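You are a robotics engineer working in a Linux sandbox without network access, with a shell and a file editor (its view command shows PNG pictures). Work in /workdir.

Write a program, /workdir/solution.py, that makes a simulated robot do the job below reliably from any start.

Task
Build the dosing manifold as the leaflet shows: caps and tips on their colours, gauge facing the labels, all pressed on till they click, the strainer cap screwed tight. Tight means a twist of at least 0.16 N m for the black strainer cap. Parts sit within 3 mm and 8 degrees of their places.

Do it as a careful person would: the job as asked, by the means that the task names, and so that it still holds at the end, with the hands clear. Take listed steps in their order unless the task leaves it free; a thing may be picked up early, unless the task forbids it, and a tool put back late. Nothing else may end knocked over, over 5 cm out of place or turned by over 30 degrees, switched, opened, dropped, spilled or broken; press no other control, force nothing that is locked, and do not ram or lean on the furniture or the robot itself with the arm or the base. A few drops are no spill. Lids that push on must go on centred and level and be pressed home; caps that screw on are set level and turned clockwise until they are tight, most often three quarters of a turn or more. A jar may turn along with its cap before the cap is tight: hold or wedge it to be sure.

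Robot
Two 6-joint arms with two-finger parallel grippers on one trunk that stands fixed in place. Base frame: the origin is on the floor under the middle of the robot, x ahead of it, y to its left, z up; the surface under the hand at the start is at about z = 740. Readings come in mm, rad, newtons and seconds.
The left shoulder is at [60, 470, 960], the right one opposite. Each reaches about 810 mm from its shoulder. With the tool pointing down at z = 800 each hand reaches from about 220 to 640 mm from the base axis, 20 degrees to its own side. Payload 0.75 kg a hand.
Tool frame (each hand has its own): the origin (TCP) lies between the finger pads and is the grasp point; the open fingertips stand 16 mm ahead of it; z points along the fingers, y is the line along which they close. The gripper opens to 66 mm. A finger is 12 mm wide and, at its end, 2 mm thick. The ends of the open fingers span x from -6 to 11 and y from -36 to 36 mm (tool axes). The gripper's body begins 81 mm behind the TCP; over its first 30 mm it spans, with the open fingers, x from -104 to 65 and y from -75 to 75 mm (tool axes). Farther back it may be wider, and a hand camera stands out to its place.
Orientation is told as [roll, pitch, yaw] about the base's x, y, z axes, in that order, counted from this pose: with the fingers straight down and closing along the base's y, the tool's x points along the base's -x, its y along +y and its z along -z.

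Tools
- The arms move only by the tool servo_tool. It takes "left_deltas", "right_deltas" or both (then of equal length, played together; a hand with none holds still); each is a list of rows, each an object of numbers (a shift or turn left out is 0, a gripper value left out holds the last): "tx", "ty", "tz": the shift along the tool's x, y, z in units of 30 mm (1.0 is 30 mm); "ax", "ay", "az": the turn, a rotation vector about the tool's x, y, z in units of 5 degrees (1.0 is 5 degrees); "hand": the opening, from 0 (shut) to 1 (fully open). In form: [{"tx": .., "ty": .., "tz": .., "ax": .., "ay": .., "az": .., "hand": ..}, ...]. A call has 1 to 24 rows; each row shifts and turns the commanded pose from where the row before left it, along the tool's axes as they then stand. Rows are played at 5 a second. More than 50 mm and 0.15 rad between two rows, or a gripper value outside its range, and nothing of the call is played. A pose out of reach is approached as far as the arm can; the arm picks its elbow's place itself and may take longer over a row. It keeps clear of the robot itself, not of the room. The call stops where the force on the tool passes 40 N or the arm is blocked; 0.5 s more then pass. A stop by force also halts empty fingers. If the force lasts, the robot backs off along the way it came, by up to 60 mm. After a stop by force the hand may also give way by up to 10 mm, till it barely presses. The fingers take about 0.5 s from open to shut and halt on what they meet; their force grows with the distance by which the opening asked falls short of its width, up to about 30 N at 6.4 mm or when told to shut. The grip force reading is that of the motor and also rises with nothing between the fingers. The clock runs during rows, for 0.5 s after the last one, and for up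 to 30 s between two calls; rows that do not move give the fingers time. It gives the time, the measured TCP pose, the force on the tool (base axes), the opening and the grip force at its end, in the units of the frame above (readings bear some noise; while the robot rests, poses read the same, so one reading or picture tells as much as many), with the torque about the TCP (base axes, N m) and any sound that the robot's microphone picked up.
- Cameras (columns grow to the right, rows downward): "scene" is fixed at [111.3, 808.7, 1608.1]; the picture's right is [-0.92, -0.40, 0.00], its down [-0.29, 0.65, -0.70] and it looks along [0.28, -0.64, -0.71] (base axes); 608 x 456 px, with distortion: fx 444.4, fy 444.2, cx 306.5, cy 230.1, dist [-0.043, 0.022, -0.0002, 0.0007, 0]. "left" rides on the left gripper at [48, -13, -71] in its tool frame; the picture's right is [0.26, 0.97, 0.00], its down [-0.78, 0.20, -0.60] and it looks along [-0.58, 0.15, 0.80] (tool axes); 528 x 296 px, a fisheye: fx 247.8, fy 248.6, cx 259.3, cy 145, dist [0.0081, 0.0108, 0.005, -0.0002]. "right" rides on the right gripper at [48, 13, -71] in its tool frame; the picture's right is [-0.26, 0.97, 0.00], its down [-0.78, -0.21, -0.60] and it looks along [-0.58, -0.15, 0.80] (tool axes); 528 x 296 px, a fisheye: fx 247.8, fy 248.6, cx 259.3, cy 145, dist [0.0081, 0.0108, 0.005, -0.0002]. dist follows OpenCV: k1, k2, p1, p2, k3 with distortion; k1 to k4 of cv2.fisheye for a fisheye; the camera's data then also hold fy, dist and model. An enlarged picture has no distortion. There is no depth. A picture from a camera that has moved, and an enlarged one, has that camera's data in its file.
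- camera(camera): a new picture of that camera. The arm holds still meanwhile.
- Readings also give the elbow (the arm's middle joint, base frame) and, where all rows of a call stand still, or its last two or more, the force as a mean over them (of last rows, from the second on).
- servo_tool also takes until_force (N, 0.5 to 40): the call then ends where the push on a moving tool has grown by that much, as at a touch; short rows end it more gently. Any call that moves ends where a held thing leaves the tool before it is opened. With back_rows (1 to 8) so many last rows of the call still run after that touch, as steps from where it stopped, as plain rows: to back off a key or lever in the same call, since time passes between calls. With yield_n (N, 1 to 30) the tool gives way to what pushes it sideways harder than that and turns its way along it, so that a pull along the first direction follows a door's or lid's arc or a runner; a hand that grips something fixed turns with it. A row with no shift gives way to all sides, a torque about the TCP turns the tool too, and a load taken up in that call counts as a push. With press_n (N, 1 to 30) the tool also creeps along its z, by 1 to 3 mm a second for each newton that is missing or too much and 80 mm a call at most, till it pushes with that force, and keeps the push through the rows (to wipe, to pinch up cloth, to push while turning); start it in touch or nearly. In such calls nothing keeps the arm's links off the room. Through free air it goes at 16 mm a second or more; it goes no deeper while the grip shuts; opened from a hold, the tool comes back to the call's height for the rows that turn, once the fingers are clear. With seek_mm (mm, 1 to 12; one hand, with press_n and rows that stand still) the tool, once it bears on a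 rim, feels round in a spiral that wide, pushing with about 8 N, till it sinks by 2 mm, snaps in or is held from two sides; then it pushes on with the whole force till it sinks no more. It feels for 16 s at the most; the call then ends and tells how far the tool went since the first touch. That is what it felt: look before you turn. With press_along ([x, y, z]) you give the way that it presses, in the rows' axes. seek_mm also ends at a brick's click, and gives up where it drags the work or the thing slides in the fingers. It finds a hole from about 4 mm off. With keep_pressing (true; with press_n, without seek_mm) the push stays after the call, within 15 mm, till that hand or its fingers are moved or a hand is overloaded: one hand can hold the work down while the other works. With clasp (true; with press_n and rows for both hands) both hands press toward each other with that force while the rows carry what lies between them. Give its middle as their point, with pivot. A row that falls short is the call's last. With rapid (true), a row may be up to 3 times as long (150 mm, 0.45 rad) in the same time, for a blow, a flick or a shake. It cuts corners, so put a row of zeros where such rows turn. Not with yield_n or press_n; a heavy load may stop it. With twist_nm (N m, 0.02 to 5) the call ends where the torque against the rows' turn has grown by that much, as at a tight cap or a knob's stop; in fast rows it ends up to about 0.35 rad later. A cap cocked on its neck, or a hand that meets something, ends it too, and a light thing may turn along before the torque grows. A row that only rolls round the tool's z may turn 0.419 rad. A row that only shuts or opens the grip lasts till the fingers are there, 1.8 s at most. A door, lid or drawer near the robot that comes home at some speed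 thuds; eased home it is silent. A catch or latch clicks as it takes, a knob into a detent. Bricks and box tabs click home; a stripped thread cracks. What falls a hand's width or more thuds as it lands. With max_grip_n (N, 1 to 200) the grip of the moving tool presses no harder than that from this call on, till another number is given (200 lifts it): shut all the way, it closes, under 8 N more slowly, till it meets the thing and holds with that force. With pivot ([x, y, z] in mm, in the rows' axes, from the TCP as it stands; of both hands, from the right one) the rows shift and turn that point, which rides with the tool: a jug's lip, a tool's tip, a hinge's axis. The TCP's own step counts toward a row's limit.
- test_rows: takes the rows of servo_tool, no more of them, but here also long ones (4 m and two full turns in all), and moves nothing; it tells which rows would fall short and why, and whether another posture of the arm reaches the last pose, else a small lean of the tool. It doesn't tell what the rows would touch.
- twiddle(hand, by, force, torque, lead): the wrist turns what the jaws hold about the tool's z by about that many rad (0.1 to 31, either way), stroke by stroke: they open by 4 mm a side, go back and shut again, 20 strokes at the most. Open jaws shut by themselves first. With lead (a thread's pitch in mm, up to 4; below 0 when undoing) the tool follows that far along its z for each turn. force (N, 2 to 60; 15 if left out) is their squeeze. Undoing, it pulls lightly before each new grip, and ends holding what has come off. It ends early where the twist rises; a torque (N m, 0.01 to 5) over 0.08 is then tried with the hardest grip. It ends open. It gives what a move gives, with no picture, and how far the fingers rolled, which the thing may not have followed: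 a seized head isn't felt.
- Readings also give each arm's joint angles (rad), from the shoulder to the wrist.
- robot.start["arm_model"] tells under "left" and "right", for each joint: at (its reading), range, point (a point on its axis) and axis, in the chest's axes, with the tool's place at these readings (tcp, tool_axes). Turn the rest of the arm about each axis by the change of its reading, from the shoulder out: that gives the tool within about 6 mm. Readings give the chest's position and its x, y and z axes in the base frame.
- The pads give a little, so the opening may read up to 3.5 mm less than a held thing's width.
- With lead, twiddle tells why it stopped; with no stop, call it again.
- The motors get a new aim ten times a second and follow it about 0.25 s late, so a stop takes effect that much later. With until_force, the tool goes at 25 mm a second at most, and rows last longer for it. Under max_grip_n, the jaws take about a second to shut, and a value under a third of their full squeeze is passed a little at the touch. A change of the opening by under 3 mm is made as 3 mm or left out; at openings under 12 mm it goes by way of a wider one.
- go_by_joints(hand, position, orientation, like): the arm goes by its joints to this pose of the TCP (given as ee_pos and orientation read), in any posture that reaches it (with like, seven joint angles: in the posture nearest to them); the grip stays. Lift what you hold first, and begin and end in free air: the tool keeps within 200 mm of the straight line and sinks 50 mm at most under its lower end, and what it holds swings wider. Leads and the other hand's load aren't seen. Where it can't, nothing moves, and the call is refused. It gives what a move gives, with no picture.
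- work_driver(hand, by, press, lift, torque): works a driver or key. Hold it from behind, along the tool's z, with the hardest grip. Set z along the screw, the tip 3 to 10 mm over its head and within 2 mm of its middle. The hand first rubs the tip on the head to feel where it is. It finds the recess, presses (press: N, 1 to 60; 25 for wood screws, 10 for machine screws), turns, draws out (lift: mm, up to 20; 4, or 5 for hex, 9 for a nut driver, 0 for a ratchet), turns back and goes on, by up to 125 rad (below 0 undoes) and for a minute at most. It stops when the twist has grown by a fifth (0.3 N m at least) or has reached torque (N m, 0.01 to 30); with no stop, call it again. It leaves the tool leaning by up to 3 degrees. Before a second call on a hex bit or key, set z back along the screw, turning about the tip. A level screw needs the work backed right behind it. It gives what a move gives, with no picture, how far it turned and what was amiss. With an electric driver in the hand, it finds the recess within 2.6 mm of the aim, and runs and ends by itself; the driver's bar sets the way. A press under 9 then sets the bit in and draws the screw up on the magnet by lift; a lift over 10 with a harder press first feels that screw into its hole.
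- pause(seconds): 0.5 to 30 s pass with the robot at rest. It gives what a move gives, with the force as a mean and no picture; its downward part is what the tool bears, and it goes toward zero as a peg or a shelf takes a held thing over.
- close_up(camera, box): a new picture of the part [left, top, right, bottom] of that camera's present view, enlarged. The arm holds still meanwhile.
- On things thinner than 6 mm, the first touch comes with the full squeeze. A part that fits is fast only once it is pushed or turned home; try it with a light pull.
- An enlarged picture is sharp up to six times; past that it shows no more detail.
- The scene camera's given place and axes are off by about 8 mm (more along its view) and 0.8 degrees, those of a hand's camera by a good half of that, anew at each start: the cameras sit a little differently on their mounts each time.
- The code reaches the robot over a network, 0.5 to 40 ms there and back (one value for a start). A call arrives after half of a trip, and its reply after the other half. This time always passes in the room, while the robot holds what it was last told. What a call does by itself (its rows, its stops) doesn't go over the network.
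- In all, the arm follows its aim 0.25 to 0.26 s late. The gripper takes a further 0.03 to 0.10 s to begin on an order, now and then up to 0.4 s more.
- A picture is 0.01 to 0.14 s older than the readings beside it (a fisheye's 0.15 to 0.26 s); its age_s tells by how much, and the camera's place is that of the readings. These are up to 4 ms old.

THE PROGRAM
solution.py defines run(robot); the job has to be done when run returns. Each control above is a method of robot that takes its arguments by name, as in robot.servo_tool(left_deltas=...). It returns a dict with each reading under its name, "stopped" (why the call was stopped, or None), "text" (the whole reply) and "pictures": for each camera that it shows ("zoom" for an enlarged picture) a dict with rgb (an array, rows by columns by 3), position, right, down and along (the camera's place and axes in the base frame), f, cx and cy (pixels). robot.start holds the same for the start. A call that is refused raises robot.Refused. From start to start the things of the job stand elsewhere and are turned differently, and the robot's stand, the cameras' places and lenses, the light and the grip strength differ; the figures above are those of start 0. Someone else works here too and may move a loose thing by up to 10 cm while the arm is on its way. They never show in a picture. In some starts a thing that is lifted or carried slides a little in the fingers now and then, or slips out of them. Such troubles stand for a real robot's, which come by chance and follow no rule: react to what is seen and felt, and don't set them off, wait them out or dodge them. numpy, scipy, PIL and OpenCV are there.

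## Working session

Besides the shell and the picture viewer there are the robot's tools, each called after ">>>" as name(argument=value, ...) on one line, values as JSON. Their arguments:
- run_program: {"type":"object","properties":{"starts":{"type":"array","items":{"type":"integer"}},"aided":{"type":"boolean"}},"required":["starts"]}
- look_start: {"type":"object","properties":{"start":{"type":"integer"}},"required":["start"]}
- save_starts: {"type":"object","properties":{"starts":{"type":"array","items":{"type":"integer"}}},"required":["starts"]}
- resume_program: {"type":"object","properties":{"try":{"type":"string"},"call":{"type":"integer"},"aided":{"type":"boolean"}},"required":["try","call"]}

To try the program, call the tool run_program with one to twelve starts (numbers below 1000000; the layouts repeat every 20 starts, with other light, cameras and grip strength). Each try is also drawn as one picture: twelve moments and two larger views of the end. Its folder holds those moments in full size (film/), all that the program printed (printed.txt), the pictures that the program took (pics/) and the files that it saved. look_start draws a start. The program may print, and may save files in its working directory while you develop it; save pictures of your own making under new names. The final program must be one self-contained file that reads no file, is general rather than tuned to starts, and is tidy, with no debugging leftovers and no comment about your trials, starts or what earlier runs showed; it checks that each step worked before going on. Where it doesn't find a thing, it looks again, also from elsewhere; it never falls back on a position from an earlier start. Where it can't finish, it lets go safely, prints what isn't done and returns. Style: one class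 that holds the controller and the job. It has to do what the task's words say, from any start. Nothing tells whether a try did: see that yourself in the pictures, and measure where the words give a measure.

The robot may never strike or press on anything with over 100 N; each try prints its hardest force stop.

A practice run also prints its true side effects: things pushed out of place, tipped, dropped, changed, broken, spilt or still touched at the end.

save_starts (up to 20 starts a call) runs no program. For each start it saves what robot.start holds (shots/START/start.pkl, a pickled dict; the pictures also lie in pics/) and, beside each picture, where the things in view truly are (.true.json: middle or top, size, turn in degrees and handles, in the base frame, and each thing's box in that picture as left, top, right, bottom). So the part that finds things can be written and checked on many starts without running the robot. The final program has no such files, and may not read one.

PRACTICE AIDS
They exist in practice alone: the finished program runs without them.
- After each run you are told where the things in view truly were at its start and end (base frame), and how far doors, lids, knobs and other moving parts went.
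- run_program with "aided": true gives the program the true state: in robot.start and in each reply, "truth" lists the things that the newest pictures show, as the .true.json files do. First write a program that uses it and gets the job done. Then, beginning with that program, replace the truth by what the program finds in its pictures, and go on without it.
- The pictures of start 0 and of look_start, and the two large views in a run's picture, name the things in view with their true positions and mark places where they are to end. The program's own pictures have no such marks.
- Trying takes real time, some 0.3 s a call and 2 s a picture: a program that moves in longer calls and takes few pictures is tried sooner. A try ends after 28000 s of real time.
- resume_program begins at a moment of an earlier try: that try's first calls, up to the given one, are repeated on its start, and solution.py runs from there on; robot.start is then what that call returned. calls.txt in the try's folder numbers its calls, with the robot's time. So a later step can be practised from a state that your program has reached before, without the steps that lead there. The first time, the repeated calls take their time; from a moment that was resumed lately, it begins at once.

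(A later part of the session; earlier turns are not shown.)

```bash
            found.append((quality, pose))
    return found


'''+s[b:]
a,b=s.index('''    best = fit(views, pose, model, [4, 4, 4, .012'''),s.index('def finger_model(')
s=s[:a]+'''    best = fit(views, pose, model, [4, 4, 4, .012, .012, .012], 1.5, focus)
    if best[2] < 130 and not rough:
        # So few edges tell little of its distance and tilt: the guess has to count for more.
        best = fit(views, pose, model, [.7, .7, .7, .002, .002, .002], 1.5, focus)
    elif best[1] < .6:
        pose = search(views[0], [shifted(pose, depth * sight) for depth in (-5, 0, 5)], model, 10, 1.2)
        best = max(best, fit(views, pose, model, [4, 4, 4, .015, .015, .015], 1.5, focus), key=lambda f: f[1])
    return best[0] if best[1] > .45 and best[2] > (130 if rough else 12) else None


'''+s[b:]
open('p3_models.py','w').write(s)

# ---- arm
s=open('p4_arm.py').read()
s=s.replace("""        self.heard = ''
        self.clicked = False

    def new_arm""","""        self.clicked = False

    def new_arm""")
a,b=s.index('    def play('),s.index('    def move(')
s=s[:a]+'''    def call(self, control, **arguments):
        """Uses one of the robot's controls, keeps its readings and listens for a click."""
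        self.reading = control(**arguments)
        self.clicked |= 'heard: snap' in self.reading['text']

    def emptied(self, arm):
        return arm.part is not None and self.read(arm, 'width') < .5 * arm.part.shape.radius

    def play(self, arm, commands, opening=None):
        """Leads the commanded pose through some poses and lets the arm settle. Returns False after a stop."""
        rows, poses = [], [arm.command]
        for goal in commands + 3 * commands[-1:]:
            whole = inverse(poses[-1]) @ goal
            for left in range(int(max(norm(whole[:3, 3]), 340 * norm(turn_vector(whole[:3, :3]))) / 48) + 1, 0, -1):
                poses.append(between(poses[-1], goal, 1 / left))
                step = inverse(poses[-2]) @ poses[-1]
                values = np.r_[step[:3, 3] / 30, np.degrees(turn_vector(step[:3, :3])) / 5].round(6)
                rows.append(dict(zip(('tx', 'ty', 'tz', 'ax', 'ay', 'az'), values.tolist())))
        if opening is not None:
            rows[0]['hand'] = float(min(opening / OPEN, 1))
        for first in range(0, len(rows), 24):
            self.call(self.robot.servo_tool, **{f'{arm.side}_deltas': rows[first:first + 24]})
            arm.command = poses[min(first + 24, len(rows))]
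            if self.reading['stopped']:
                arm.command, arm.drift = self.holding_command(arm), 20.
            if self.emptied(arm):
                raise RuntimeError('it slipped out of the fingers')
            if self.reading['stopped']:
                return False
        return True

'''+s[b:]
s=s.replace("def move(self, arm, *poses, step=FAST, push=None, opening=None, **options):","def move(self, arm, *poses, step=FAST, push=None, opening=None):")
s=s.replace("done = self.play(arm, commands, opening, **options)","done = self.play(arm, commands, opening)")
s=s.replace('''        self.play(arm, [], opening)
        self.reading = self.robot.pause(seconds=.5)''','''        self.play(arm, [arm.command], opening)
        self.call(self.robot.pause, seconds=.5)''')
a,b=s.index('    def see_standing('),s.index('    # ------------------------------------------------------------ planning')
s=s[:a]+'''    def see_resting(self, view, part, reach=8.):
        """Refines where a loose part rests and, if it fell, which end is which. Returns whether it is there."""
        shape, guesses, fits = part.shape, [part.pose], []
        if part.fallen and shape.round:
            guesses.append(part.pose @ turned_about(shape.height / 2 * UP, [0, np.pi, 0]))
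        for pose in guesses:
            if upright(pose):
                pose = turned_about(moved(pose, shape.grip * UP), np.cross(pose[:3, 2], UP)) @ pose
            sight = unit(pose[:3, 3] - view.pose[:3, 3])
            pose = search(view, [shifted(pose, depth * sight) for depth in (-reach / 2, 0, reach / 2)],
                          part_model(shape, pose, shape.holder), reach, .8)
            pose, quality, count = fit_part(view, pose, shape, shape.holder, 5, .01 if upright(pose) else .15)
            fits.append((quality * (count > 30) - .05 * len(fits), pose))
        quality, pose = best_first(fits)[0]
        if quality > .5:
            part.pose = pose
        return quality > .5

    def see_held(self, arm, view):
        """Refines how the part sits between the fingers. Returns whether it was made out."""
        shape, tool = arm.part.shape, self.tool(arm)
        best, quality, _ = fit_part(view, tool @ arm.hold, shape, None, 3, .06, 1)
        needed = quality + .1
        for swing in np.radians([0, -10, 10, -20, 20] if quality < .8 else []):
            pose = turned_about(moved(tool, PINCH), swing * tool[:3, 1]) @ tool @ arm.hold
            pose = search(view, [shifted(pose, depth * view.pose[:3, 2]) for depth in (-4, 0, 4)],
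                          part_model(shape, pose), 10, .8)
            pose, share, _ = fit_part(view, pose, shape, None, 3, .06, 1)
            if share > needed:
                best, quality, needed = pose, share, share
        if quality > .45:
            arm.hold = inverse(tool) @ best
        return quality > .45

'''+s[b:]
s=s.replace('''                rows.append((*other.pose[:2, 3], other.shape.radius, other.pose[2, 3] + other.shape.height))''','''                x, y, z = middle(other.shape, other.pose)
                radius, half, slant = other.shape.radius, other.shape.height / 2, norm(other.pose[:2, 2])
                rows.append((x, y, max(radius, np.hypot(radius, half) * slant),
                             z + half * abs(other.pose[2, 2]) + radius * slant))''')
a,b=s.index('    def holds('),s.index('    # ------------------------------------------------------------ getting about')
s=s[:a]+'''    def stance(self, arm, part, at, hold, headroom, reach=REACH):
        """The cost of the best tool pose that has the part, so held, at a pose, and that tool pose or None."""
        shape, obstacles, best = part.shape, None, (np.inf, None)
        spins = SPINS if shape.round else SPINS[:1]
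        poses = at @ spins @ inverse(hold)
        asides = abs((np.degrees(np.arctan2(-poses[:, 0, 1], poses[:, 1, 1])) - self.bearing(arm, at[:3, 3]) + 180) % 360 - 180)
        costs = .03 * asides + .1 * np.maximum(asides - 60, 0) + 20 * abs(poses[:, 2, 1]) * shape.round
        for k in np.argsort(costs):
            pose, cost = poses[k], costs[k]
            if cost > best[0] or asides[k] > 115 or pose[2, 2] > -.35 or shape.round and abs(pose[2, 1]) > .25:
                continue
            joints = self.solve(arm, pose)
            stretch = max(self.stretch(arm, pose), self.stretch(arm, raised(pose, headroom)))
            if not 220 < stretch < reach or joints[1] > LOWEST_LIFT or joints[4] > 2.1 or joints[4] * np.cos(joints[3]) < .25:
                continue
            obstacles = self.obstacles(part) if obstacles is None else obstacles
            gap = self.clearance(arm, pose, 2 * shape.radius + 10, obstacles)
            cost += max(0, 10 - gap) + .1 * max(0, stretch - REACH + 20, 400 * (joints[1] - LOWEST_LIFT) + 20)
            if gap > (1 if reach <= REACH else 0) and cost < best[0]:
                best = (cost, pose)
        return best

    def route(self, part, holds, sites, headroom, reach=REACH):
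        """The cheapest way to take a part to one of some sites: its cost, arm, hold and site."""
        best = (np.inf, None, None, None)
        for cost, hold in holds:
            for arm in self.arms:
                taking = cost + (self.stance(arm, part, part.pose, hold, 20)[0] if cost < best[0] else 0)
                for extra, site in sites:
                    if taking + extra < best[0]:
                        total = taking + extra + self.stance(arm, part, site, hold, headroom, reach)[0]
                        best = (total, arm, hold, site) if total < best[0] else best
        return best

'''+s[b:]
s=s.replace('''        above = self.overhead(arm, goal)
        self.move(arm, self.overhead(arm, self.tool(arm)), above, opening=opening)
''','''        here, above = self.overhead(arm, self.tool(arm)), self.overhead(arm, goal)
        detour = [self.rest_pose(arm)] * int(norm(turn_vector(here[:3, :3].T @ above[:3, :3])) > 1.5)
        self.move(arm, here, *detour, above, opening=opening)
''')
s=s.replace('''THREAD_LEAD, STROKE''','''SPINS = np.array([frame(rotation=turn(angle * UP)) for angle in np.radians(range(0, 360, 6))])
THREAD_LEAD, STROKE''')
open('p4_arm.py','w').write(s)

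s=open('p3_models.py').read()
s=s.rstrip('\n')+'''


def ways_to_hold(shape, leans, on_top=False):
    """Pairs of cost and of a part's pose in the tool frame, between the fingers or under their tips."""
    holds = []
    for lean in leans:
        for heading in [0] if shape.round else range(-180, 180, 6):
            axes = leaning(heading, lean)
            if not shape.round:
                closing = unit(np.cross(axes[:, 2], DIAL[:3, 2]) + 1e-3 * axes[:, 1])
                closing *= np.copysign(1, closing @ axes[:, 1])
                axes = Rotation.from_matrix(np.c_[np.cross(closing, axes[:, 2]), closing, axes[:, 2]]).as_matrix()
            # The strainer cap is turned with the whole length of the pads.
            contact = FINGERTIP if on_top else PINCH * (shape.kind != 'lid' or not 0 <= lean < 10)
            place = (shape.height if on_top else shape.grip) * UP - axes @ contact
            if abs(axes[2, 1]) < .7:
                holds.append((.1 * abs(lean) + .03 * abs(heading), inverse(frame(place, axes))))
    return sorted(holds, key=lambda entry: entry[0])


'''
open('p3_models.py','w').write(s)
EOF
cat > p5_job.py <<'EOF'

    # ------------------------------------------------------------ keeping track of the loose parts

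    def floor(self):
        return self.manifold[2, 3] - BLOCK_HEIGHT

    def loose(self):
        return [part for part in self.parts if part.state == 'loose']

    def lose(self, part, place, fallen):
        """Notes that a part has to be looked for again, beginning at some place."""
        part.state, part.pose, part.last, part.fast = 'loose', None, place, False
        for other in self.parts:
            other.fallen |= fallen and other.shape is part.shape

    def sightings(self, view, part):
        """Pairs of quality and pose for what looks like the part, on the bench or, if it fell, on the manifold."""
        shape, rests = part.shape, ways_to_rest(part.shape, part.fallen)
        corners = [[x, y, z] for x in (-1, 1) for y in (-1, 1) for z in (-BLOCK_HEIGHT, 10)]
        view = blocked_by(view, *(hull for other in self.parts if other.state in ('set', 'home')
                                  for hull in part_hulls(other.shape, other.pose)))
        beside = view if part.fallen else blocked_by(view, moved(self.manifold, corners * np.r_[BLOCK_HALF_SIZE, 1]))
        found = []
        for height in (0, BLOCK_HEIGHT)[:1 + part.fallen]:
            for quality, pose in detect(beside, shape, [raised(rest, self.floor() + height) for rest in rests]):
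                place = moved(inverse(self.manifold), middle(shape, pose))
                if (abs(place[:2]) < BLOCK_HALF_SIZE).all() == (height > 0):
                    found.append((quality, pose))
        return found

    def take_stock(self, view, parts):
        """Notes where a view shows these loose parts. Alike parts are dealt out in the order of their places."""
        for sought in {id(part.shape): part for part in parts}.values():
            shape = sought.shape
            alike = [part for part in self.loose() if part.shape is shape]
            others = [part for part in self.parts if part.shape is not shape and part.pose is not None]
            found = [(quality, pose) for quality, pose in self.sightings(view, sought)
                     if all(other.quality < quality or norm(middle(other.shape, other.pose) - middle(shape, pose))
                            > other.shape.radius for other in others)]
            found += [(part.quality * (.8 if in_sight(view, pixels(view, part.pose[:3, 3])) else 1), part.pose)
                      for part in alike if part.pose is not None]
            found = sorted(distinct(found, shape)[:len(alike)], key=lambda entry: -entry[1][:3, 3] @ self.manifold[:3, 1])
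            for part, (quality, pose) in zip(alike, found + [(0., None)] * len(alike)):
                part.quality, part.pose = quality, pose

    def survey(self, point, parts):
        """Looks over a point of the bench for some loose parts. Returns the wide view, or None."""
        point = np.r_[point[:2], self.floor()]
        for arm in sorted(self.arms, key=lambda arm: norm(point - arm.shoulder)):
            if self.look_over(arm, point):
                views = [self.look(arm), self.look(arm, box=GAP_BOX)]
                self.register(arm, views)
                self.take_stock(views[1], parts)
                return views[0]
        return None

    def locate(self, part):
        """Searches for a part whose place is not known: where it was last, then all over the bench, then lying."""
        near = [] if part.last is None else list(part.last[:2] + [[0, 0], [0, 90], [0, -90], [-90, 0], [70, 0]])
        everywhere = [(x, y) for x in (420, 590, 270) for y in range(-400, 301, 140)]
        for points in (near + LOOKOUTS, near + everywhere):
            for point in points:
                self.survey(np.array(point, float), [other for other in self.loose() if other.pose is None])
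                if part.pose is not None:
                    return
            self.lose(part, part.last, True)
        raise LookupError('it was not found')

    def find_spots(self):
        """Finds bare, even spots within reach of both arms, on which a part can change hands."""
        centre = np.array([*MIDWAY, self.floor()])
        view = self.survey(centre, [])
        patch = grid(30, 2, np.eye(2, 3))
        self.spots = []
        for spot in centre + grid(80, 20, np.eye(2, 3)) if view else []:
            spots = pixels(view, spot + patch).reshape(31, 31, 2)
            logs = cv2.GaussianBlur(opponent(sample(view.rgb, spots)), (0, 0), 1)
            roughness = max(norm(np.diff(logs, axis=axis)).max() for axis in (0, 1))
            if in_sight(view, spots).all() and roughness < .06:
                self.spots.append(frame(spot, self.manifold[:3, :3]))

    def free_spot(self, part):
        """The bare spot nearest the manifold that nothing stands close to."""
        obstacles = self.obstacles(part)
        spots = [spot for spot in self.spots if (norm(obstacles[:, :2] - spot[:2, 3]) - obstacles[:, 2]).min() > 60]
        if not spots:
            raise LookupError('there is no free spot to set it down')
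        return min(spots, key=lambda spot: norm(spot[:2, 3] - MIDWAY))

    def spot_sites(self, part, lying):
        """Pairs of cost and pose for a part on a free spot: standing or, at more cost, with its top toward the robot."""
        shape, spot = part.shape, self.free_spot(part)
        headings = sorted(range(-180, 180, 30), key=abs)
        sites = [(.05 * abs(heading), spot @ resting(shape, heading)) for heading in ([0] if shape.round else headings)]
        return sites + [(40 + .2 * abs(heading), spot @ resting(shape, heading + 180, tilt))
                        for heading in headings for tilt in (90, -90)[:2 - shape.round] if lying]

    def plan(self, part):
        """The arm, the hold and the site of a part's next move: onto the manifold, else to a spot between the arms."""
        shape = part.shape
        if upright(part.pose):
            leans, reach = (range(0, 10, 3), FULL_REACH) if shape.kind == 'lid' else (range(15, 40, 3), REACH - 4)
            cost, arm, hold, _ = self.route(part, ways_to_hold(shape, leans), [(0, self.station(part, shape.seat))],
                                            shape.clear - shape.seat + 5, reach)
            if cost < 9 or arm and norm(part.pose[:2, 3] - MIDWAY) < 60:
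                return arm, hold, self.station(part)
        leans = range(6, 64, 3) if upright(part.pose) else range(-174, 175, 6)
        _, arm, hold, site = self.route(part, ways_to_hold(shape, leans), self.spot_sites(part, not upright(part.pose)), 20)
        if arm is None:
            raise LookupError('no hand can get at it')
        return arm, hold, site

    # ------------------------------------------------------------ taking up and setting down

    def look_at(self, arm, shape, pose, margin=0.):
        return self.look(arm, middle(shape, pose), .6 * shape.height + 12 + margin)

    def take_hold(self, arm, part, hold):
        """Closes a hand on a resting part. Returns False, with nothing touched, if things don't stand as planned."""
        shape, planned = part.shape, part.pose
        opening = 2 * shape.radius + 14
        goal = raised(self.stance(arm, part, planned, hold, 20)[1], 0 if upright(planned) else 2.5)
        self.travel(arm, goal @ frame(-60 * UP), opening)
        self.take_stock(self.look(arm), [other for other in self.loose() if not other.fallen and (
            other.pose is None or norm(other.pose[:3, 3] - planned[:3, 3]) < 170)])
        if part.pose is None or norm(part.pose[:3, 3] - planned[:3, 3]) > 15:
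            return False
        grasp, part.pose = inverse(planned) @ goal, planned
        for back in (60, 18, 0, 0, 0):
            if back == 18:
                self.move(arm, part.pose @ grasp @ frame(-back * UP), step=SLOW)
            elif back == 0:
                self.home_in(arm, part.pose @ grasp, (1, .8))
            if not self.see_resting(self.look_at(arm, shape, part.pose, back / 5), part, 5 + back / 8):
                self.lose(part, planned[:3, 3], False)
            if part.pose is None or part.pose[:3, 2] @ planned[:3, 2] < .95 or (
                    back == 60 and self.clearance(arm, part.pose @ grasp, opening - 4, self.obstacles(part)) < -1):
                self.move(arm, self.tool(arm) @ frame((back - 61) * UP), step=SLOW)
                return False
            if back == 0 and abs(moved(part.pose @ grasp, PINCH) - moved(self.tool(arm), PINCH)).max() < 1.2:
                break
        arm.part, arm.hold, arm.site = part, inverse(self.tool(arm)) @ part.pose, part.pose
        part.state, part.pose = 'held', None
        self.grip(arm, 0)
        return True

    def lift(self, arm):
        self.move(arm, raised(self.tool(arm), 25), step=SLOW)
        self.see_held(arm, self.look_at(arm, arm.part.shape, self.tool(arm) @ arm.hold))

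    def foot(self, arm):
        """How far the held part's foot is off its site."""
        return (self.tool(arm) @ arm.hold - arm.site)[:3, 3]

    def aim(self, arm, height):
        """The tool pose that has the held part as its site is, but higher. A round part keeps its spin."""
        off = inverse(arm.site) @ self.tool(arm) @ arm.hold
        spin = np.arctan2(off[1, 0] - off[0, 1], off[0, 0] + off[1, 1]) * (arm.part is None or arm.part.shape.round)
        return raised(arm.site, height) @ frame(rotation=turn(spin * UP)) @ inverse(arm.hold)

    def carry(self, arm, site, lowest, highest):
        """Brings the held part over a site, in a stance that serves from one height down to another."""
        arm.site = site
        tool = self.stance(arm, arm.part, raised(site, lowest), arm.hold, highest - lowest, FULL_REACH)[1]
        if tool is None:
            raise RuntimeError('the hand cannot get there with it so held')
        self.travel(arm, raised(tool, highest - lowest + 2) @ frame(-18 * UP))

    def lower(self, arm, by, push):
        """Aims the held part lower, straight over its site. Returns how far it sank."""
        height = self.foot(arm)[2]
        self.move(arm, self.aim(arm, height - by), step=CREEP, push=push)
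        return height - self.foot(arm)[2]

    def let_go(self, arm, state):
        self.move(arm, self.tool(arm), step=SLOW, push=0)
        part, arm.part = arm.part, None
        part.state, part.pose, part.quality = state, self.tool(arm) @ arm.hold, 1.
        self.grip(arm, 2 * part.shape.radius + 10)
        self.move(arm, raised(self.tool(arm), 12), step=SLOW)

    def put_down(self, arm, site):
        """Sets the held part down on a bare spot, feeling for the surface."""
        part = arm.part
        self.carry(arm, site, 0, 10)
        self.see_held(arm, self.look_at(arm, part.shape, self.tool(arm) @ arm.hold))
        self.move(arm, self.aim(arm, 4), step=SLOW)
        for _ in range(10):
            if self.lower(arm, 4, .5) < 1:
                break
        self.let_go(arm, 'loose')
        if not self.see_resting(self.look_at(arm, part.shape, part.pose), part):
            self.lose(part, site[:3, 3], True)

    # ------------------------------------------------------------ mounting

    def sight(self, arm, free=True):
        """Looks at the held part over its place. While it hangs free, its hold is checked too."""
        part = arm.part
        low, high = arm.site[:3, 3], moved(self.tool(arm) @ arm.hold, part.shape.height * UP)
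        close, wide = self.look(arm, (low + high) / 2, .45 * norm(high - low) + 14), self.look(arm)
        if free and not self.see_held(arm, close):
            raise RuntimeError('it was not made out between the fingers')
        if not self.register(arm, [wide, close], part.station + 10 * UP):
            raise RuntimeError('the manifold was not made out')
        pinch = moved(inverse(arm.hold), PINCH)
        if free and (norm(pinch[:2]) > 5.5 or pinch[2] > part.shape.grip + 6):
            raise RuntimeError('it slid too far in the fingers')
        if self.stretch(arm, self.aim(arm, part.shape.clear)) > FULL_REACH + 1:
            raise RuntimeError('the hand cannot get there with it so held')

    def enter(self, arm):
        """Lowers the held part until it is past the rim of its fitting."""
        shape = arm.part.shape
        for _ in range(4):
            self.move(arm, self.aim(arm, shape.clear + 3), step=SLOW)
            for _ in range(3):
                self.sight(arm)
                if norm(self.foot(arm)[:2]) < .8:
                    break
                self.home_in(arm, self.aim(arm, shape.clear + 3), (.5, 1.5), arm.hold[:3, 3], 3)
            self.move(arm, self.aim(arm, shape.inside + 2), step=CREEP, push=.5)
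            for push in (2, 4, 6, 8):
                self.lower(arm, 3, push)
                if self.entered(arm):
                    return
            self.sight(arm, False)
            self.move(arm, raised(self.tool(arm), max(5, shape.inside - self.foot(arm)[2] + 8)), step=CREEP)
        raise RuntimeError('it did not go onto its fitting')

    def entered(self, arm):
        foot = (self.tool(arm) @ arm.hold - self.station(arm.part))[:3, 3]
        return norm(foot[:2]) < 4 and foot[2] < arm.part.shape.inside

    def press(self, arm, shape):
        """Presses a part ever harder until it clicks, meets the bottom or slides. Returns whether it clicked."""
        for push in range(4, 37, 4):
            for _ in range(6):
                if self.clicked or self.foot(arm)[2] < shape.seat - 2.5:
                    return self.clicked
                sank = self.lower(arm, 3, push)
                if sank < 1.2:
                    break
            if shape.male and push >= 20 and sank < .4 and self.foot(arm)[2] < shape.seat + 1.5:
                break
        return self.clicked

    def sink(self, arm):
        """Lowers the held part until it rests."""
        for _ in range(8):
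            if self.lower(arm, 4, 3) < 1:
                break

    def twist(self, arm):
        """The torque against a clockwise turn of the hand, as a mean while it stands still."""
        self.call(self.robot.pause, seconds=.5)
        return -self.read(arm, 'ft_torque') @ self.tool(arm)[:3, 2]

    def roll(self, arm, degrees, height, push=None):
        """Turns the hand clockwise round the upright through its site."""
        self.move(arm, turned_about(arm.site[:3, 3], -np.radians(degrees) * UP) @ self.aim(arm, height), step=45, push=push)

    def grip_afresh(self, arm, height):
        """Opens the hand, turns it back to the beginning of a stroke and closes it again."""
        self.roll(arm, 0, self.foot(arm)[2], 0)
        self.grip(arm, 2 * arm.part.shape.radius + 10)
        self.roll(arm, -np.degrees(self.joints(arm)[5] + STROKE / 2), height)
        self.home_in(arm, self.aim(arm, height), (.7, 1), np.zeros(3), 3)
        self.grip(arm, 0)

    def screw(self, arm):
        """Turns the held cap, stroke by stroke, until it is tight in two grips running. Returns whether it is."""
        self.sink(arm)
        top, turned, wary, strained, firm = self.foot(arm)[2], 0., 0, 0, False
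        while turned < 5:
            before = self.joints(arm)[5]
            self.roll(arm, 5 if wary else 18, self.foot(arm)[2] - 2, 4)
            turned += max(self.joints(arm)[5] - before, .03) / (2 * np.pi)
            twist = self.twist(arm)
            wary = 5 if twist > FIRM_TWIST / 2 else max(wary - 1, 0)
            strained = strained + 1 if twist > .75 * FIRM_TWIST else 0
            tight = twist > FIRM_TWIST or strained > 5
            if tight and firm:
                return True
            firm = tight or firm and wary > 0
            if tight or self.joints(arm)[5] > STROKE / 2:
                self.grip_afresh(arm, top - THREAD_LEAD * min(turned, 3.5))
                strained = 0
        return False

    def inspect(self, arm, part):
        """Looks how a part sits on its fitting, and notes whether it is home, merely set on or gone."""
        shape, seat = part.shape, self.station(part, part.shape.seat)
        views = [self.look(arm), self.look_at(arm, shape, seat, 8)]
        if not self.register(arm, views, part.station):
            raise RuntimeError('the manifold was not made out')
        part.pose, quality = fit_mounted(views[1], seat, shape)
        if quality < .4:
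            self.lose(part, seat[:3, 3], True)
        elif not shape.round and angle_between(part.pose[:3, 0], seat[:3, 0]) > 6:
            part.state, part.fast = 'loose', False
        elif part.pose[2, 3] - seat[2, 3] < (1.5 if shape.male else 2.5) and (part.fast or shape.male):
            part.state = 'home'
        elif shape.kind == 'strainer':
            part.state = 'loose'

    def fit_on(self, arm):
        """Brings the held part onto its fitting, makes it fast there and lets go."""
        part, shape = arm.part, arm.part.shape
        self.carry(arm, self.station(part), shape.seat, shape.clear + 5)
        self.sight(arm)
        self.move(arm, self.aim(arm, shape.clear + 8), step=SLOW)
        self.clicked = False
        self.enter(arm)
        if shape.kind == 'strainer':
            self.sink(arm)
        else:
            part.fast = self.screw(arm) if shape.kind == 'lid' else self.press(arm, shape)
        self.let_go(arm, 'set')
        self.inspect(arm, part)

    def finish(self, part):
        """Makes a part fast that was left on its fitting: with the fingertips from above or, the cap, in a new grip."""
        shape, screwed = part.shape, part.shape.kind == 'lid'
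        part.pose = self.station(part, shape.seat + 3)
        holds = ways_to_hold(shape, range(0, 10, 3) if screwed else range(9, 46, 3), not screwed)
        _, arm, hold, _ = self.route(part, holds, [(0, part.pose)], 20)
        if arm is None:
            raise LookupError('no hand can get at it')
        tool = self.stance(arm, part, part.pose, hold, 20)[1]
        self.travel(arm, raised(tool, 5) @ frame(-40 * UP), 2 * shape.radius + 14)
        self.inspect(arm, part)
        if part.state != 'set':
            return
        if screwed:
            if self.take_hold(arm, part, hold):
                arm.site = self.station(part)
                part.fast = self.screw(arm)
                self.let_go(arm, 'set')
                self.inspect(arm, part)
            return
        arm.hold, arm.site = hold, self.station(part)
        above = part.pose[2, 3] - arm.site[2, 3] + 5
        self.move(arm, self.aim(arm, above), step=SLOW, opening=0 if shape.kind == 'tip' else 9)
        self.register(arm, [self.look(arm)], part.station)
        self.home_in(arm, self.aim(arm, above), (.6, 1.5), FINGERTIP)
        self.clicked = False
        part.fast = self.press(arm, shape)
        self.move(arm, raised(self.tool(arm), 15), step=SLOW, opening=None)
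        self.grip(arm, 2 * shape.radius + 14)
        self.inspect(arm, part)

    # ------------------------------------------------------------ the job as a whole

    def advance(self, part):
        """Takes a part one move nearer its place. Returns whether it is home."""
        if part.state == 'set':
            self.finish(part)
        elif part.pose is None:
            self.locate(part)
        elif part.state == 'loose':
            arm, hold, site = self.plan(part)
            if self.take_hold(arm, part, hold):
                self.lift(arm)
                if np.allclose(site, self.station(part)):
                    self.fit_on(arm)
                else:
                    self.put_down(arm, site)
        return part.state == 'home'

    def recover(self):
        """Leaves both hands empty after a setback."""
        for arm in self.arms:
            part = arm.part
            if part is None:
                continue
            self.call(self.robot.pause, seconds=1)
            pose = self.tool(arm) @ arm.hold
            if self.emptied(arm):
                arm.part = None
                self.lose(part, pose[:3, 3], True)
                if norm((pose - self.station(part))[:2, 3]) < 12:
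                    part.state, part.pose = 'set', self.station(part, part.shape.seat)
            elif self.entered(arm):
                self.let_go(arm, 'set')
            else:
                self.move(arm, raised(self.tool(arm), 25), step=SLOW)
                costs = [(extra + self.stance(arm, part, site, arm.hold, 10, FULL_REACH)[0], site)
                         for extra, site in self.spot_sites(part, True)]
                self.put_down(arm, min(costs, key=lambda entry: entry[0])[1])

    def prepare(self):
        """Readies the arms and finds the manifold and the parts. Returns whether the manifold was found."""
        self.manifold = None
        for arm in self.arms:
            self.wake(arm)
            self.find_camera_error(arm)
        if not self.find_manifold():
            return False
        for point in LOOKOUTS:
            self.survey(np.array(point, float), self.loose())
        self.holders = [(*part.pose[:2, 3], part.shape.holder[0], self.floor() + part.shape.holder[1])
                        for part in self.parts if part.shape.holder and part.pose is not None]
        self.find_spots()
        return True

    def withdraw(self):
        for arm in self.arms:
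            self.park(arm)
        return True

    def persist(self, what, tries, step, *arguments):
        """Repeats a step, recovering from each setback, until it succeeds. Returns whether it did."""
        for _ in range(tries):
            try:
                self.recover()
                if step(*arguments):
                    return True
            except (RuntimeError, self.robot.Refused) as setback:
                print(f'Setback with the {what}: {setback}.')
            except LookupError as reason:
                print(f'Leaving the {what}: {reason}.')
                break
        return False

    def build(self):
        """Mounts the parts in order, goes over what is left once more, and tells what isn't done."""
        if self.persist('first look round', 3, self.prepare):
            for k, part in 2 * list(enumerate(self.parts)):
                beneath = [other for other in self.parts[:k] if (other.station == part.station).all()]
                if part.state != 'home' and all(other.state == 'home' for other in beneath):
                    self.persist(part.name, 14, self.advance, part)
        self.persist('arms', 4, self.withdraw)
        undone = [part.name for part in self.parts if part.state != 'home']
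        print(f'Not done: {", ".join(undone)}.' if undone else 'The manifold is built.')
EOF
cat > p6_run.py <<'EOF'


def run(robot):
    ManifoldBuilder(robot).build()
EOF
cat > dbg.py <<'EOF'

np.set_printoptions(linewidth=220, suppress=True, precision=1, floatmode='fixed')
import pickle, builtins, zlib, base64, time, copy, sys, traceback
DBG = Record(n=0, calls=0, tag='', heard='', depth=0, part=None, hook=None)
LOG, FITS = open('log.txt', 'w'), open('fits.pkl', 'wb')
def print(*a, **k):
    builtins.print(*a, file=LOG, flush=True)
    if sys.exc_info()[0] in (IndexError, KeyError): builtins.print(traceback.format_exc()[-600:])
    if not str(a[0]).startswith((' ', '==')): builtins.print(*a)
_make_view = make_view
def make_view(picture, pose):
    DBG.n += 1; picture['n'] = DBG.n
    pickle.dump(('pic', DBG.n, {k: v for k, v in picture.items() if k != 'rgb'}, cv2.imencode('.jpg', picture['rgb'][..., ::-1], [1, 96, cv2.IMWRITE_JPEG_SAMPLING_FACTOR, cv2.IMWRITE_JPEG_SAMPLING_FACTOR_444])[1].tobytes(), pose), FITS); FITS.flush()
    return _make_view(picture, pose)
_part_model = part_model
def part_model(shape, *a):
    m = _part_model(shape, *a); m.what = ('part', shape.kind, shape.colour, a); return m
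_manifold_model = manifold_model
def manifold_model(mounted=()):
    m = _manifold_model(mounted); m.what = ('manifold', [p.name for p in mounted]); return m
_fit = fit
def fit(views, pose, model, *a, **k):
    r = _fit(views, pose, model, *a, **k); what = getattr(model, 'what', ('fingers',)); caller = sys._getframe(1).f_code.co_name; caller = sys._getframe(2).f_code.co_name if caller == 'fit_part' else caller
    if caller != 'detect' or r[1] > .5:
        pickle.dump(('fit', caller, what, [(v.lens['n'], v.pose, zlib.compress(v.blocked.tobytes())) for v in views], pose, a, r), FITS); FITS.flush()
    if caller not in ('detect', 'fit_mounted'):
        pv = a[2] if len(a) > 2 else np.zeros(3)
        print('      fit', caller, what[1] if what[0] == 'part' else '', [v.lens['n'] for v in views], 'q %.2f' % r[1], r[2], 'd', moved(r[0], pv) - moved(pose, pv))
    return r
_fit_mounted = fit_mounted
def fit_mounted(view, seat, shape):
    r = _fit_mounted(view, seat, shape); miss = inverse(seat) @ r[0]
    print(' FINAL', DBG.part, '%.2f' % r[1], miss[:3, 3], np.degrees(turn_vector(miss[:3, :3])), view.lens['n']); return r
def odd(text): return [l[:150] for l in text.split('\n') if l and not l.startswith(('left_', 'right_', 'chest', 't:', 'stops so far', 'left joints', 'right joints'))]
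def wrap(name):
    def deco(g):
        f = getattr(ManifoldBuilder, name); setattr(ManifoldBuilder, name, lambda self, *a, **k: g(f, self, *a, **k))
    return deco
def nom(b, pose): return frame([490, -65, 790]) @ inverse(b.manifold) @ pose
@wrap('move')
def _(f, self, arm, *poses, **k):
    d = norm(self.tool(arm)[:3, 3] - poses[-1][:3, 3]); DBG.heard = ''
    try: f(self, arm, *poses, **k)
    finally: print('    move %.0f' % self.reading['t'], arm.side[0], 'd %.0f' % d, 'push %s' % k['push'] if k.get('push') is not None else '', 'err', self.tool(arm)[:3, 3] - poses[-1][:3, 3], 'F', self.read(arm, 'contact_force'), 'w', self.read(arm, 'width'), odd(DBG.heard) or '', self.foot(arm) if (arm.part or 'push' in k) and arm.site is not None and norm(self.foot(arm)[:2]) < 20 else '')
@wrap('sight')
def _(f, self, arm, *a):
    try: f(self, arm, *a)
    finally:
        local = inverse(arm.site) @ self.tool(arm) @ arm.hold
        print('   SIGHT foot', local[:3, 3], 'tilt', np.degrees(local[:2, 2]), 'grip at', moved(inverse(arm.hold), PINCH), 'lean %.1f' % angle_between(arm.hold[:3, 2], -UP), 'stretch %.0f' % self.stretch(arm, self.tool(arm)))
@wrap('twist')
def _(f, self, arm):
    r = f(self, arm); print('  TW %.2f %.3f' % (self.joints(arm)[5], r)); return r
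@wrap('plan')
def _(f, self, part):
    t = time.time(); arm, hold, site = r = f(self, part)
    print('==', part.name, arm.side, 'lean %.0f' % np.degrees(np.arctan2(-hold[0, 2], -hold[2, 2])), middle(part.shape, nom(self, part.pose)), nom(self, site)[:3, 3], 't %.0f' % self.reading['t'], *([] if upright(part.pose) else ['axis', part.pose[:3, 2], '->', site[:3, 2]]), 'cpu %.0f' % (time.time() - t)); return r
@wrap('finish')
def _(f, self, part):
    print('== finish', part.name, 'lean 0'); f(self, part)
@wrap('locate')
def _(f, self, part):
    print('  LOCATE', part.name, part.fallen, part.last); f(self, part); print('  LOCATED', middle(part.shape, nom(self, part.pose)), part.pose[:3, 2], '%.2f' % part.quality, DBG.n)
@wrap('advance')
def _(f, self, part):
    if DBG.part != part.name or part.fallen: checkpoint(self, part.name)
    DBG.part = part.name; return f(self, part)
@wrap('prepare')
def _(f, b):
    r = f(b)
    if r: print(' found', [(p.name[:9], None if p.pose is None else np.rint(nom(b, p.pose)[:3, 3]).astype(int).tolist(), round(float(p.quality), 2)) for p in b.parts], len(b.spots))
    return r
class Counted:
    def __init__(self, robot): self._r = robot; self.start = robot.start; self.Refused = robot.Refused
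    def __getattr__(self, name):
        f = getattr(self._r, name)
        def g(**k):
            DBG.calls += 1; r = f(**k); DBG.heard += r['text'] + '\n' if name != 'close_up' else ''; return r
        return g
@wrap('__init__')
def _(f, self, robot): f(self, Counted(robot))
def checkpoint(b, name):
    state = {k: v for k, v in vars(b).items() if k not in ('robot', 'reading')}
    lenses = [arm.lens for arm in b.arms]
    for arm in b.arms: arm.lens = {**arm.lens, 'rgb': np.zeros((296, 528, 0))}
    open('ck_%04d.pkl' % DBG.calls, 'wb').write(pickle.dumps(state))
    for arm, lens in zip(b.arms, lenses): arm.lens = lens
    print('  CHECKPOINT', DBG.calls, name)
def restore(robot, blob):
    b = ManifoldBuilder.__new__(ManifoldBuilder); vars(b).update(pickle.loads(zlib.decompress(base64.b64decode(blob))))
    b.robot = Counted(robot); b.reading = robot.start if 'left_ee_pos' in robot.start else robot.pause(seconds=.5)
    return b
def nominal(b, sides=('left', 'right')):
    spots = [(615, 205), (615, 140), (615, -270), (615, -335), (450, -275), (450, 145), (450, -350), (450, 220), (525, 220), (525, -350), (525, 150), (525, -280), (625, 60), (625, -65), (625, -185)]
    b.manifold = frame([490, -65, 790]); b.spots = [frame([x, y, 750]) for x in (350, 330, 310) for y in (0, 20, -20, 40, -40)]
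    for part, xy in zip(b.parts, spots): part.pose = frame([*xy, 750]); part.quality = .7
    for arm in b.arms: b.wake(arm); b.find_camera_error(arm)
    for arm in b.arms:
        if arm.side in sides: b.tie_to_manifold(arm)
EOF
cat > pl.py <<'EOF'
import os,sys,pickle,time; os.chdir('/tmp')
exec(''.join(open('/workdir/dev/'+f).read() for f in ('p1_geometry.py','p2_vision.py','p3_models.py','p4_arm.py','p5_job.py')))
np.set_printoptions(linewidth=200,suppress=True,precision=1)
st=pickle.load(open('/workdir/shots/0/start.pkl','rb'))
spots = [(615, 205), (615, 140), (615, -270), (615, -335), (450, -275), (450, 145), (450, -350), (450, 220), (525, 220), (525, -350), (525, 150), (525, -280), (625, 60), (625, -65), (625, -185)]
def fresh(k=0):
    b=ManifoldBuilder(Record(start=st,Refused=Exception))
    b.manifold = frame([490, -65, 790]); b.spots = [frame([x, y, 750]) for x in (350, 330, 310) for y in (0, 20, -20, 40, -40)]
    for part, xy in zip(b.parts, spots): part.pose = frame([*xy, 750]); part.quality = .7
    b.holders = [(*part.pose[:2, 3], part.shape.holder[0], 750 + part.shape.holder[1]) for part in b.parts if part.shape.holder]
    for part in b.parts[:k]: part.state='home'; part.pose=b.station(part,part.shape.seat)
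    return b,b.parts[k]
def legs(b,part):
    out=[]
    for _ in range(5):
        try: arm,hold,site=b.plan(part)
        except LookupError as e: return out+['FAIL']
        out.append('%s%.0f%s'%(arm.side[0],np.degrees(np.arctan2(-hold[0,2],-hold[2,2])),'' if upright(site) else 'L'))
        if site[2,3]>789: return out
        part.pose=raised(site,-10)
    return out+['LOOP']
if __name__=='__main__':
    for k in range(15):
        b,part=fresh(k); t=time.time(); print(part.name,legs(b,part),'%.1f'%(time.time()-t))
EOF
python pl.py
```

```text
0.93 0.99 0.94 1.00 0.97 1.00 0.98 0.99 0.98 0.96 0.96 0.98 0.94 1.00 0.94 0.99 0.94 0.97 0.96 0.99 0.94 0.99 0.94 0.99 insert for the red socket ['l27'] 0.0
insert for the yellow socket ['l39'] 0.1
insert for the blue socket ['r15'] 0.0
insert for the green socket ['r15'] 0.0
red cap ['r24'] 0.0
yellow cap ['l6', 'r15'] 0.1
blue cap ['r15'] 0.0
green cap ['l6', 'r15'] 0.1
red tip ['l18'] 0.1
yellow tip ['r15'] 0.0
blue tip ['l6', 'r15'] 0.1
green tip ['r15'] 0.0
strainer ['l36'] 0.1
strainer cap ['r33', 'l6'] 0.2
gauge ['r28'] 0.3
```

```bash
cd /workdir/dev; ls -la; wc -l p*.py dbg.py; cat mk.sh
```

```text
total 376
drwxr-xr-x 3 agent agent  4096 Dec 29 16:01 .
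drwxr-xr-x 7 agent agent  4096 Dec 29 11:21 ..
-rw-r--r-- 1 agent agent  1122 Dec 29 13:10 an10.py
-rw-r--r-- 1 agent agent  1122 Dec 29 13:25 an11.py
-rw-r--r-- 1 agent agent   461 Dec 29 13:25 an12.py
-rw-r--r-- 1 agent agent   587 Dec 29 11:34 an3.py
-rw-r--r-- 1 agent agent  1587 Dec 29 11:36 an4.py
-rw-r--r-- 1 agent agent   400 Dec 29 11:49 an6.py
-rw-r--r-- 1 agent agent   720 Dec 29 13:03 an7.py
-rw-r--r-- 1 agent agent   609 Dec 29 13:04 an8.py
-rw-r--r-- 1 agent agent  1228 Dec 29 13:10 an9.py
-rw-r--r-- 1 agent agent   983 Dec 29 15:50 ck.py
-rw-r--r-- 1 agent agent  8456 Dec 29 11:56 ctl0.py
-rw-r--r-- 1 agent agent  6399 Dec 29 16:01 dbg.py
-rw-r--r-- 1 agent agent  5339 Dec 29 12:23 dims.py
-rw-r--r-- 1 agent agent  6506 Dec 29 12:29 dims2.py
-rw-r--r-- 1 agent agent  1357 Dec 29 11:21 e1.py
-rw-r--r-- 1 agent agent  2452 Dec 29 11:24 e2.py
-rw-r--r-- 1 agent agent   723 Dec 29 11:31 e3.py
-rw-r--r-- 1 agent agent  1150 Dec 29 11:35 e4.py
-rw-r--r-- 1 agent agent   201 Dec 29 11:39 e5.py
-rw-r--r-- 1 agent agent  1267 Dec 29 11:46 e6.py
-rw-r--r-- 1 agent agent  1232 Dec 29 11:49 e7.py
-rw-r--r-- 1 agent agent  1516 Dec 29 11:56 e8.py
-rw-r--r-- 1 agent agent   764 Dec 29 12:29 e9.py
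-rw-r--r-- 1 agent agent 21565 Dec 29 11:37 err.pkl
-rw-r--r-- 1 agent agent  2284 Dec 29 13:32 f1.py
-rw-r--r-- 1 agent agent  1280 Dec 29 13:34 f2.py
-rw-r--r-- 1 agent agent   793 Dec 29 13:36 f3.py
-rw-r--r-- 1 agent agent  1489 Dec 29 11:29 fing.py
-rw-r--r-- 1 agent agent  3464 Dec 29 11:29 fing2.py
-rw-r--r-- 1 agent agent   673 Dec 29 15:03 g1.py
-rw-r--r-- 1 agent agent   830 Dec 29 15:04 g2.py
-rw-r--r-- 1 agent agent  4417 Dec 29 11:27 geo.py
-rw-r--r-- 1 agent agent  2489 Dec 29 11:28 geo2.py
-rw-r--r-- 1 agent agent   607 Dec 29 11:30 jl.py
-rw-r--r-- 1 agent agent  4048 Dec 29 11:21 lib0.py
-rwxr-xr-x 1 agent agent    53 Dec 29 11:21 mk.sh
-rw-r--r-- 1 agent agent  3426 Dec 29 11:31 mod0.py
-rw-r--r-- 1 agent agent  2011 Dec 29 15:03 off.py
drwxr-xr-x 2 agent agent  4096 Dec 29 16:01 old5
-rw-r--r-- 1 agent agent  3979 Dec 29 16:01 p1_geometry.py
-rw-r--r-- 1 agent agent 13462 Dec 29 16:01 p2_vision.py
-rw-r--r-- 1 agent agent 16922 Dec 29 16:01 p3_models.py
-rw-r--r-- 1 agent agent 20445 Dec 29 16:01 p4_arm.py
-rw-r--r-- 1 agent agent 18594 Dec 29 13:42 p4_arm_old.py
-rw-r--r-- 1 agent agent  5813 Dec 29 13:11 p5_exp.py
-rw-r--r-- 1 agent agent 22574 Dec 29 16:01 p5_job.py
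-rw-r--r-- 1 agent agent    53 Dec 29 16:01 p6_run.py
-rw-r--r-- 1 agent agent  1522 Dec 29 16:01 pl.py
-rw-r--r-- 1 agent agent  1713 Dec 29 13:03 plot.py
-rw-r--r-- 1 agent agent   690 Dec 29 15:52 pr.py
-rw-r--r-- 1 agent agent   473 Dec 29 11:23 util.py
-rw-r--r-- 1 agent agent  7359 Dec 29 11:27 vis0.py
-rw-r--r-- 1 agent agent   145 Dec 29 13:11 x1.py
-rw-r--r-- 1 agent agent  1076 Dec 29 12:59 x2.py
-rw-r--r-- 1 agent agent  1387 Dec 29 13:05 x3.py
-rw-r--r-- 1 agent agent   654 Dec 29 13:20 x4.py
-rw-r--r-- 1 agent agent   656 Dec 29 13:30 x5.py
-rw-r--r-- 1 agent agent   558 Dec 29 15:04 x6.py
-rw-r--r-- 1 agent agent  2805 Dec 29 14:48 x7.py
   119 p1_geometry.py
   264 p2_vision.py
   308 p3_models.py
   370 p4_arm.py
   348 p4_arm_old.py
    84 p5_exp.py
   435 p5_job.py
     4 p6_run.py
    24 pl.py
    23 plot.py
     9 pr.py
    99 dbg.py
  2087 total
#!/bin/sh
cd /workdir/dev; cat "$@" > ../solution.py
```

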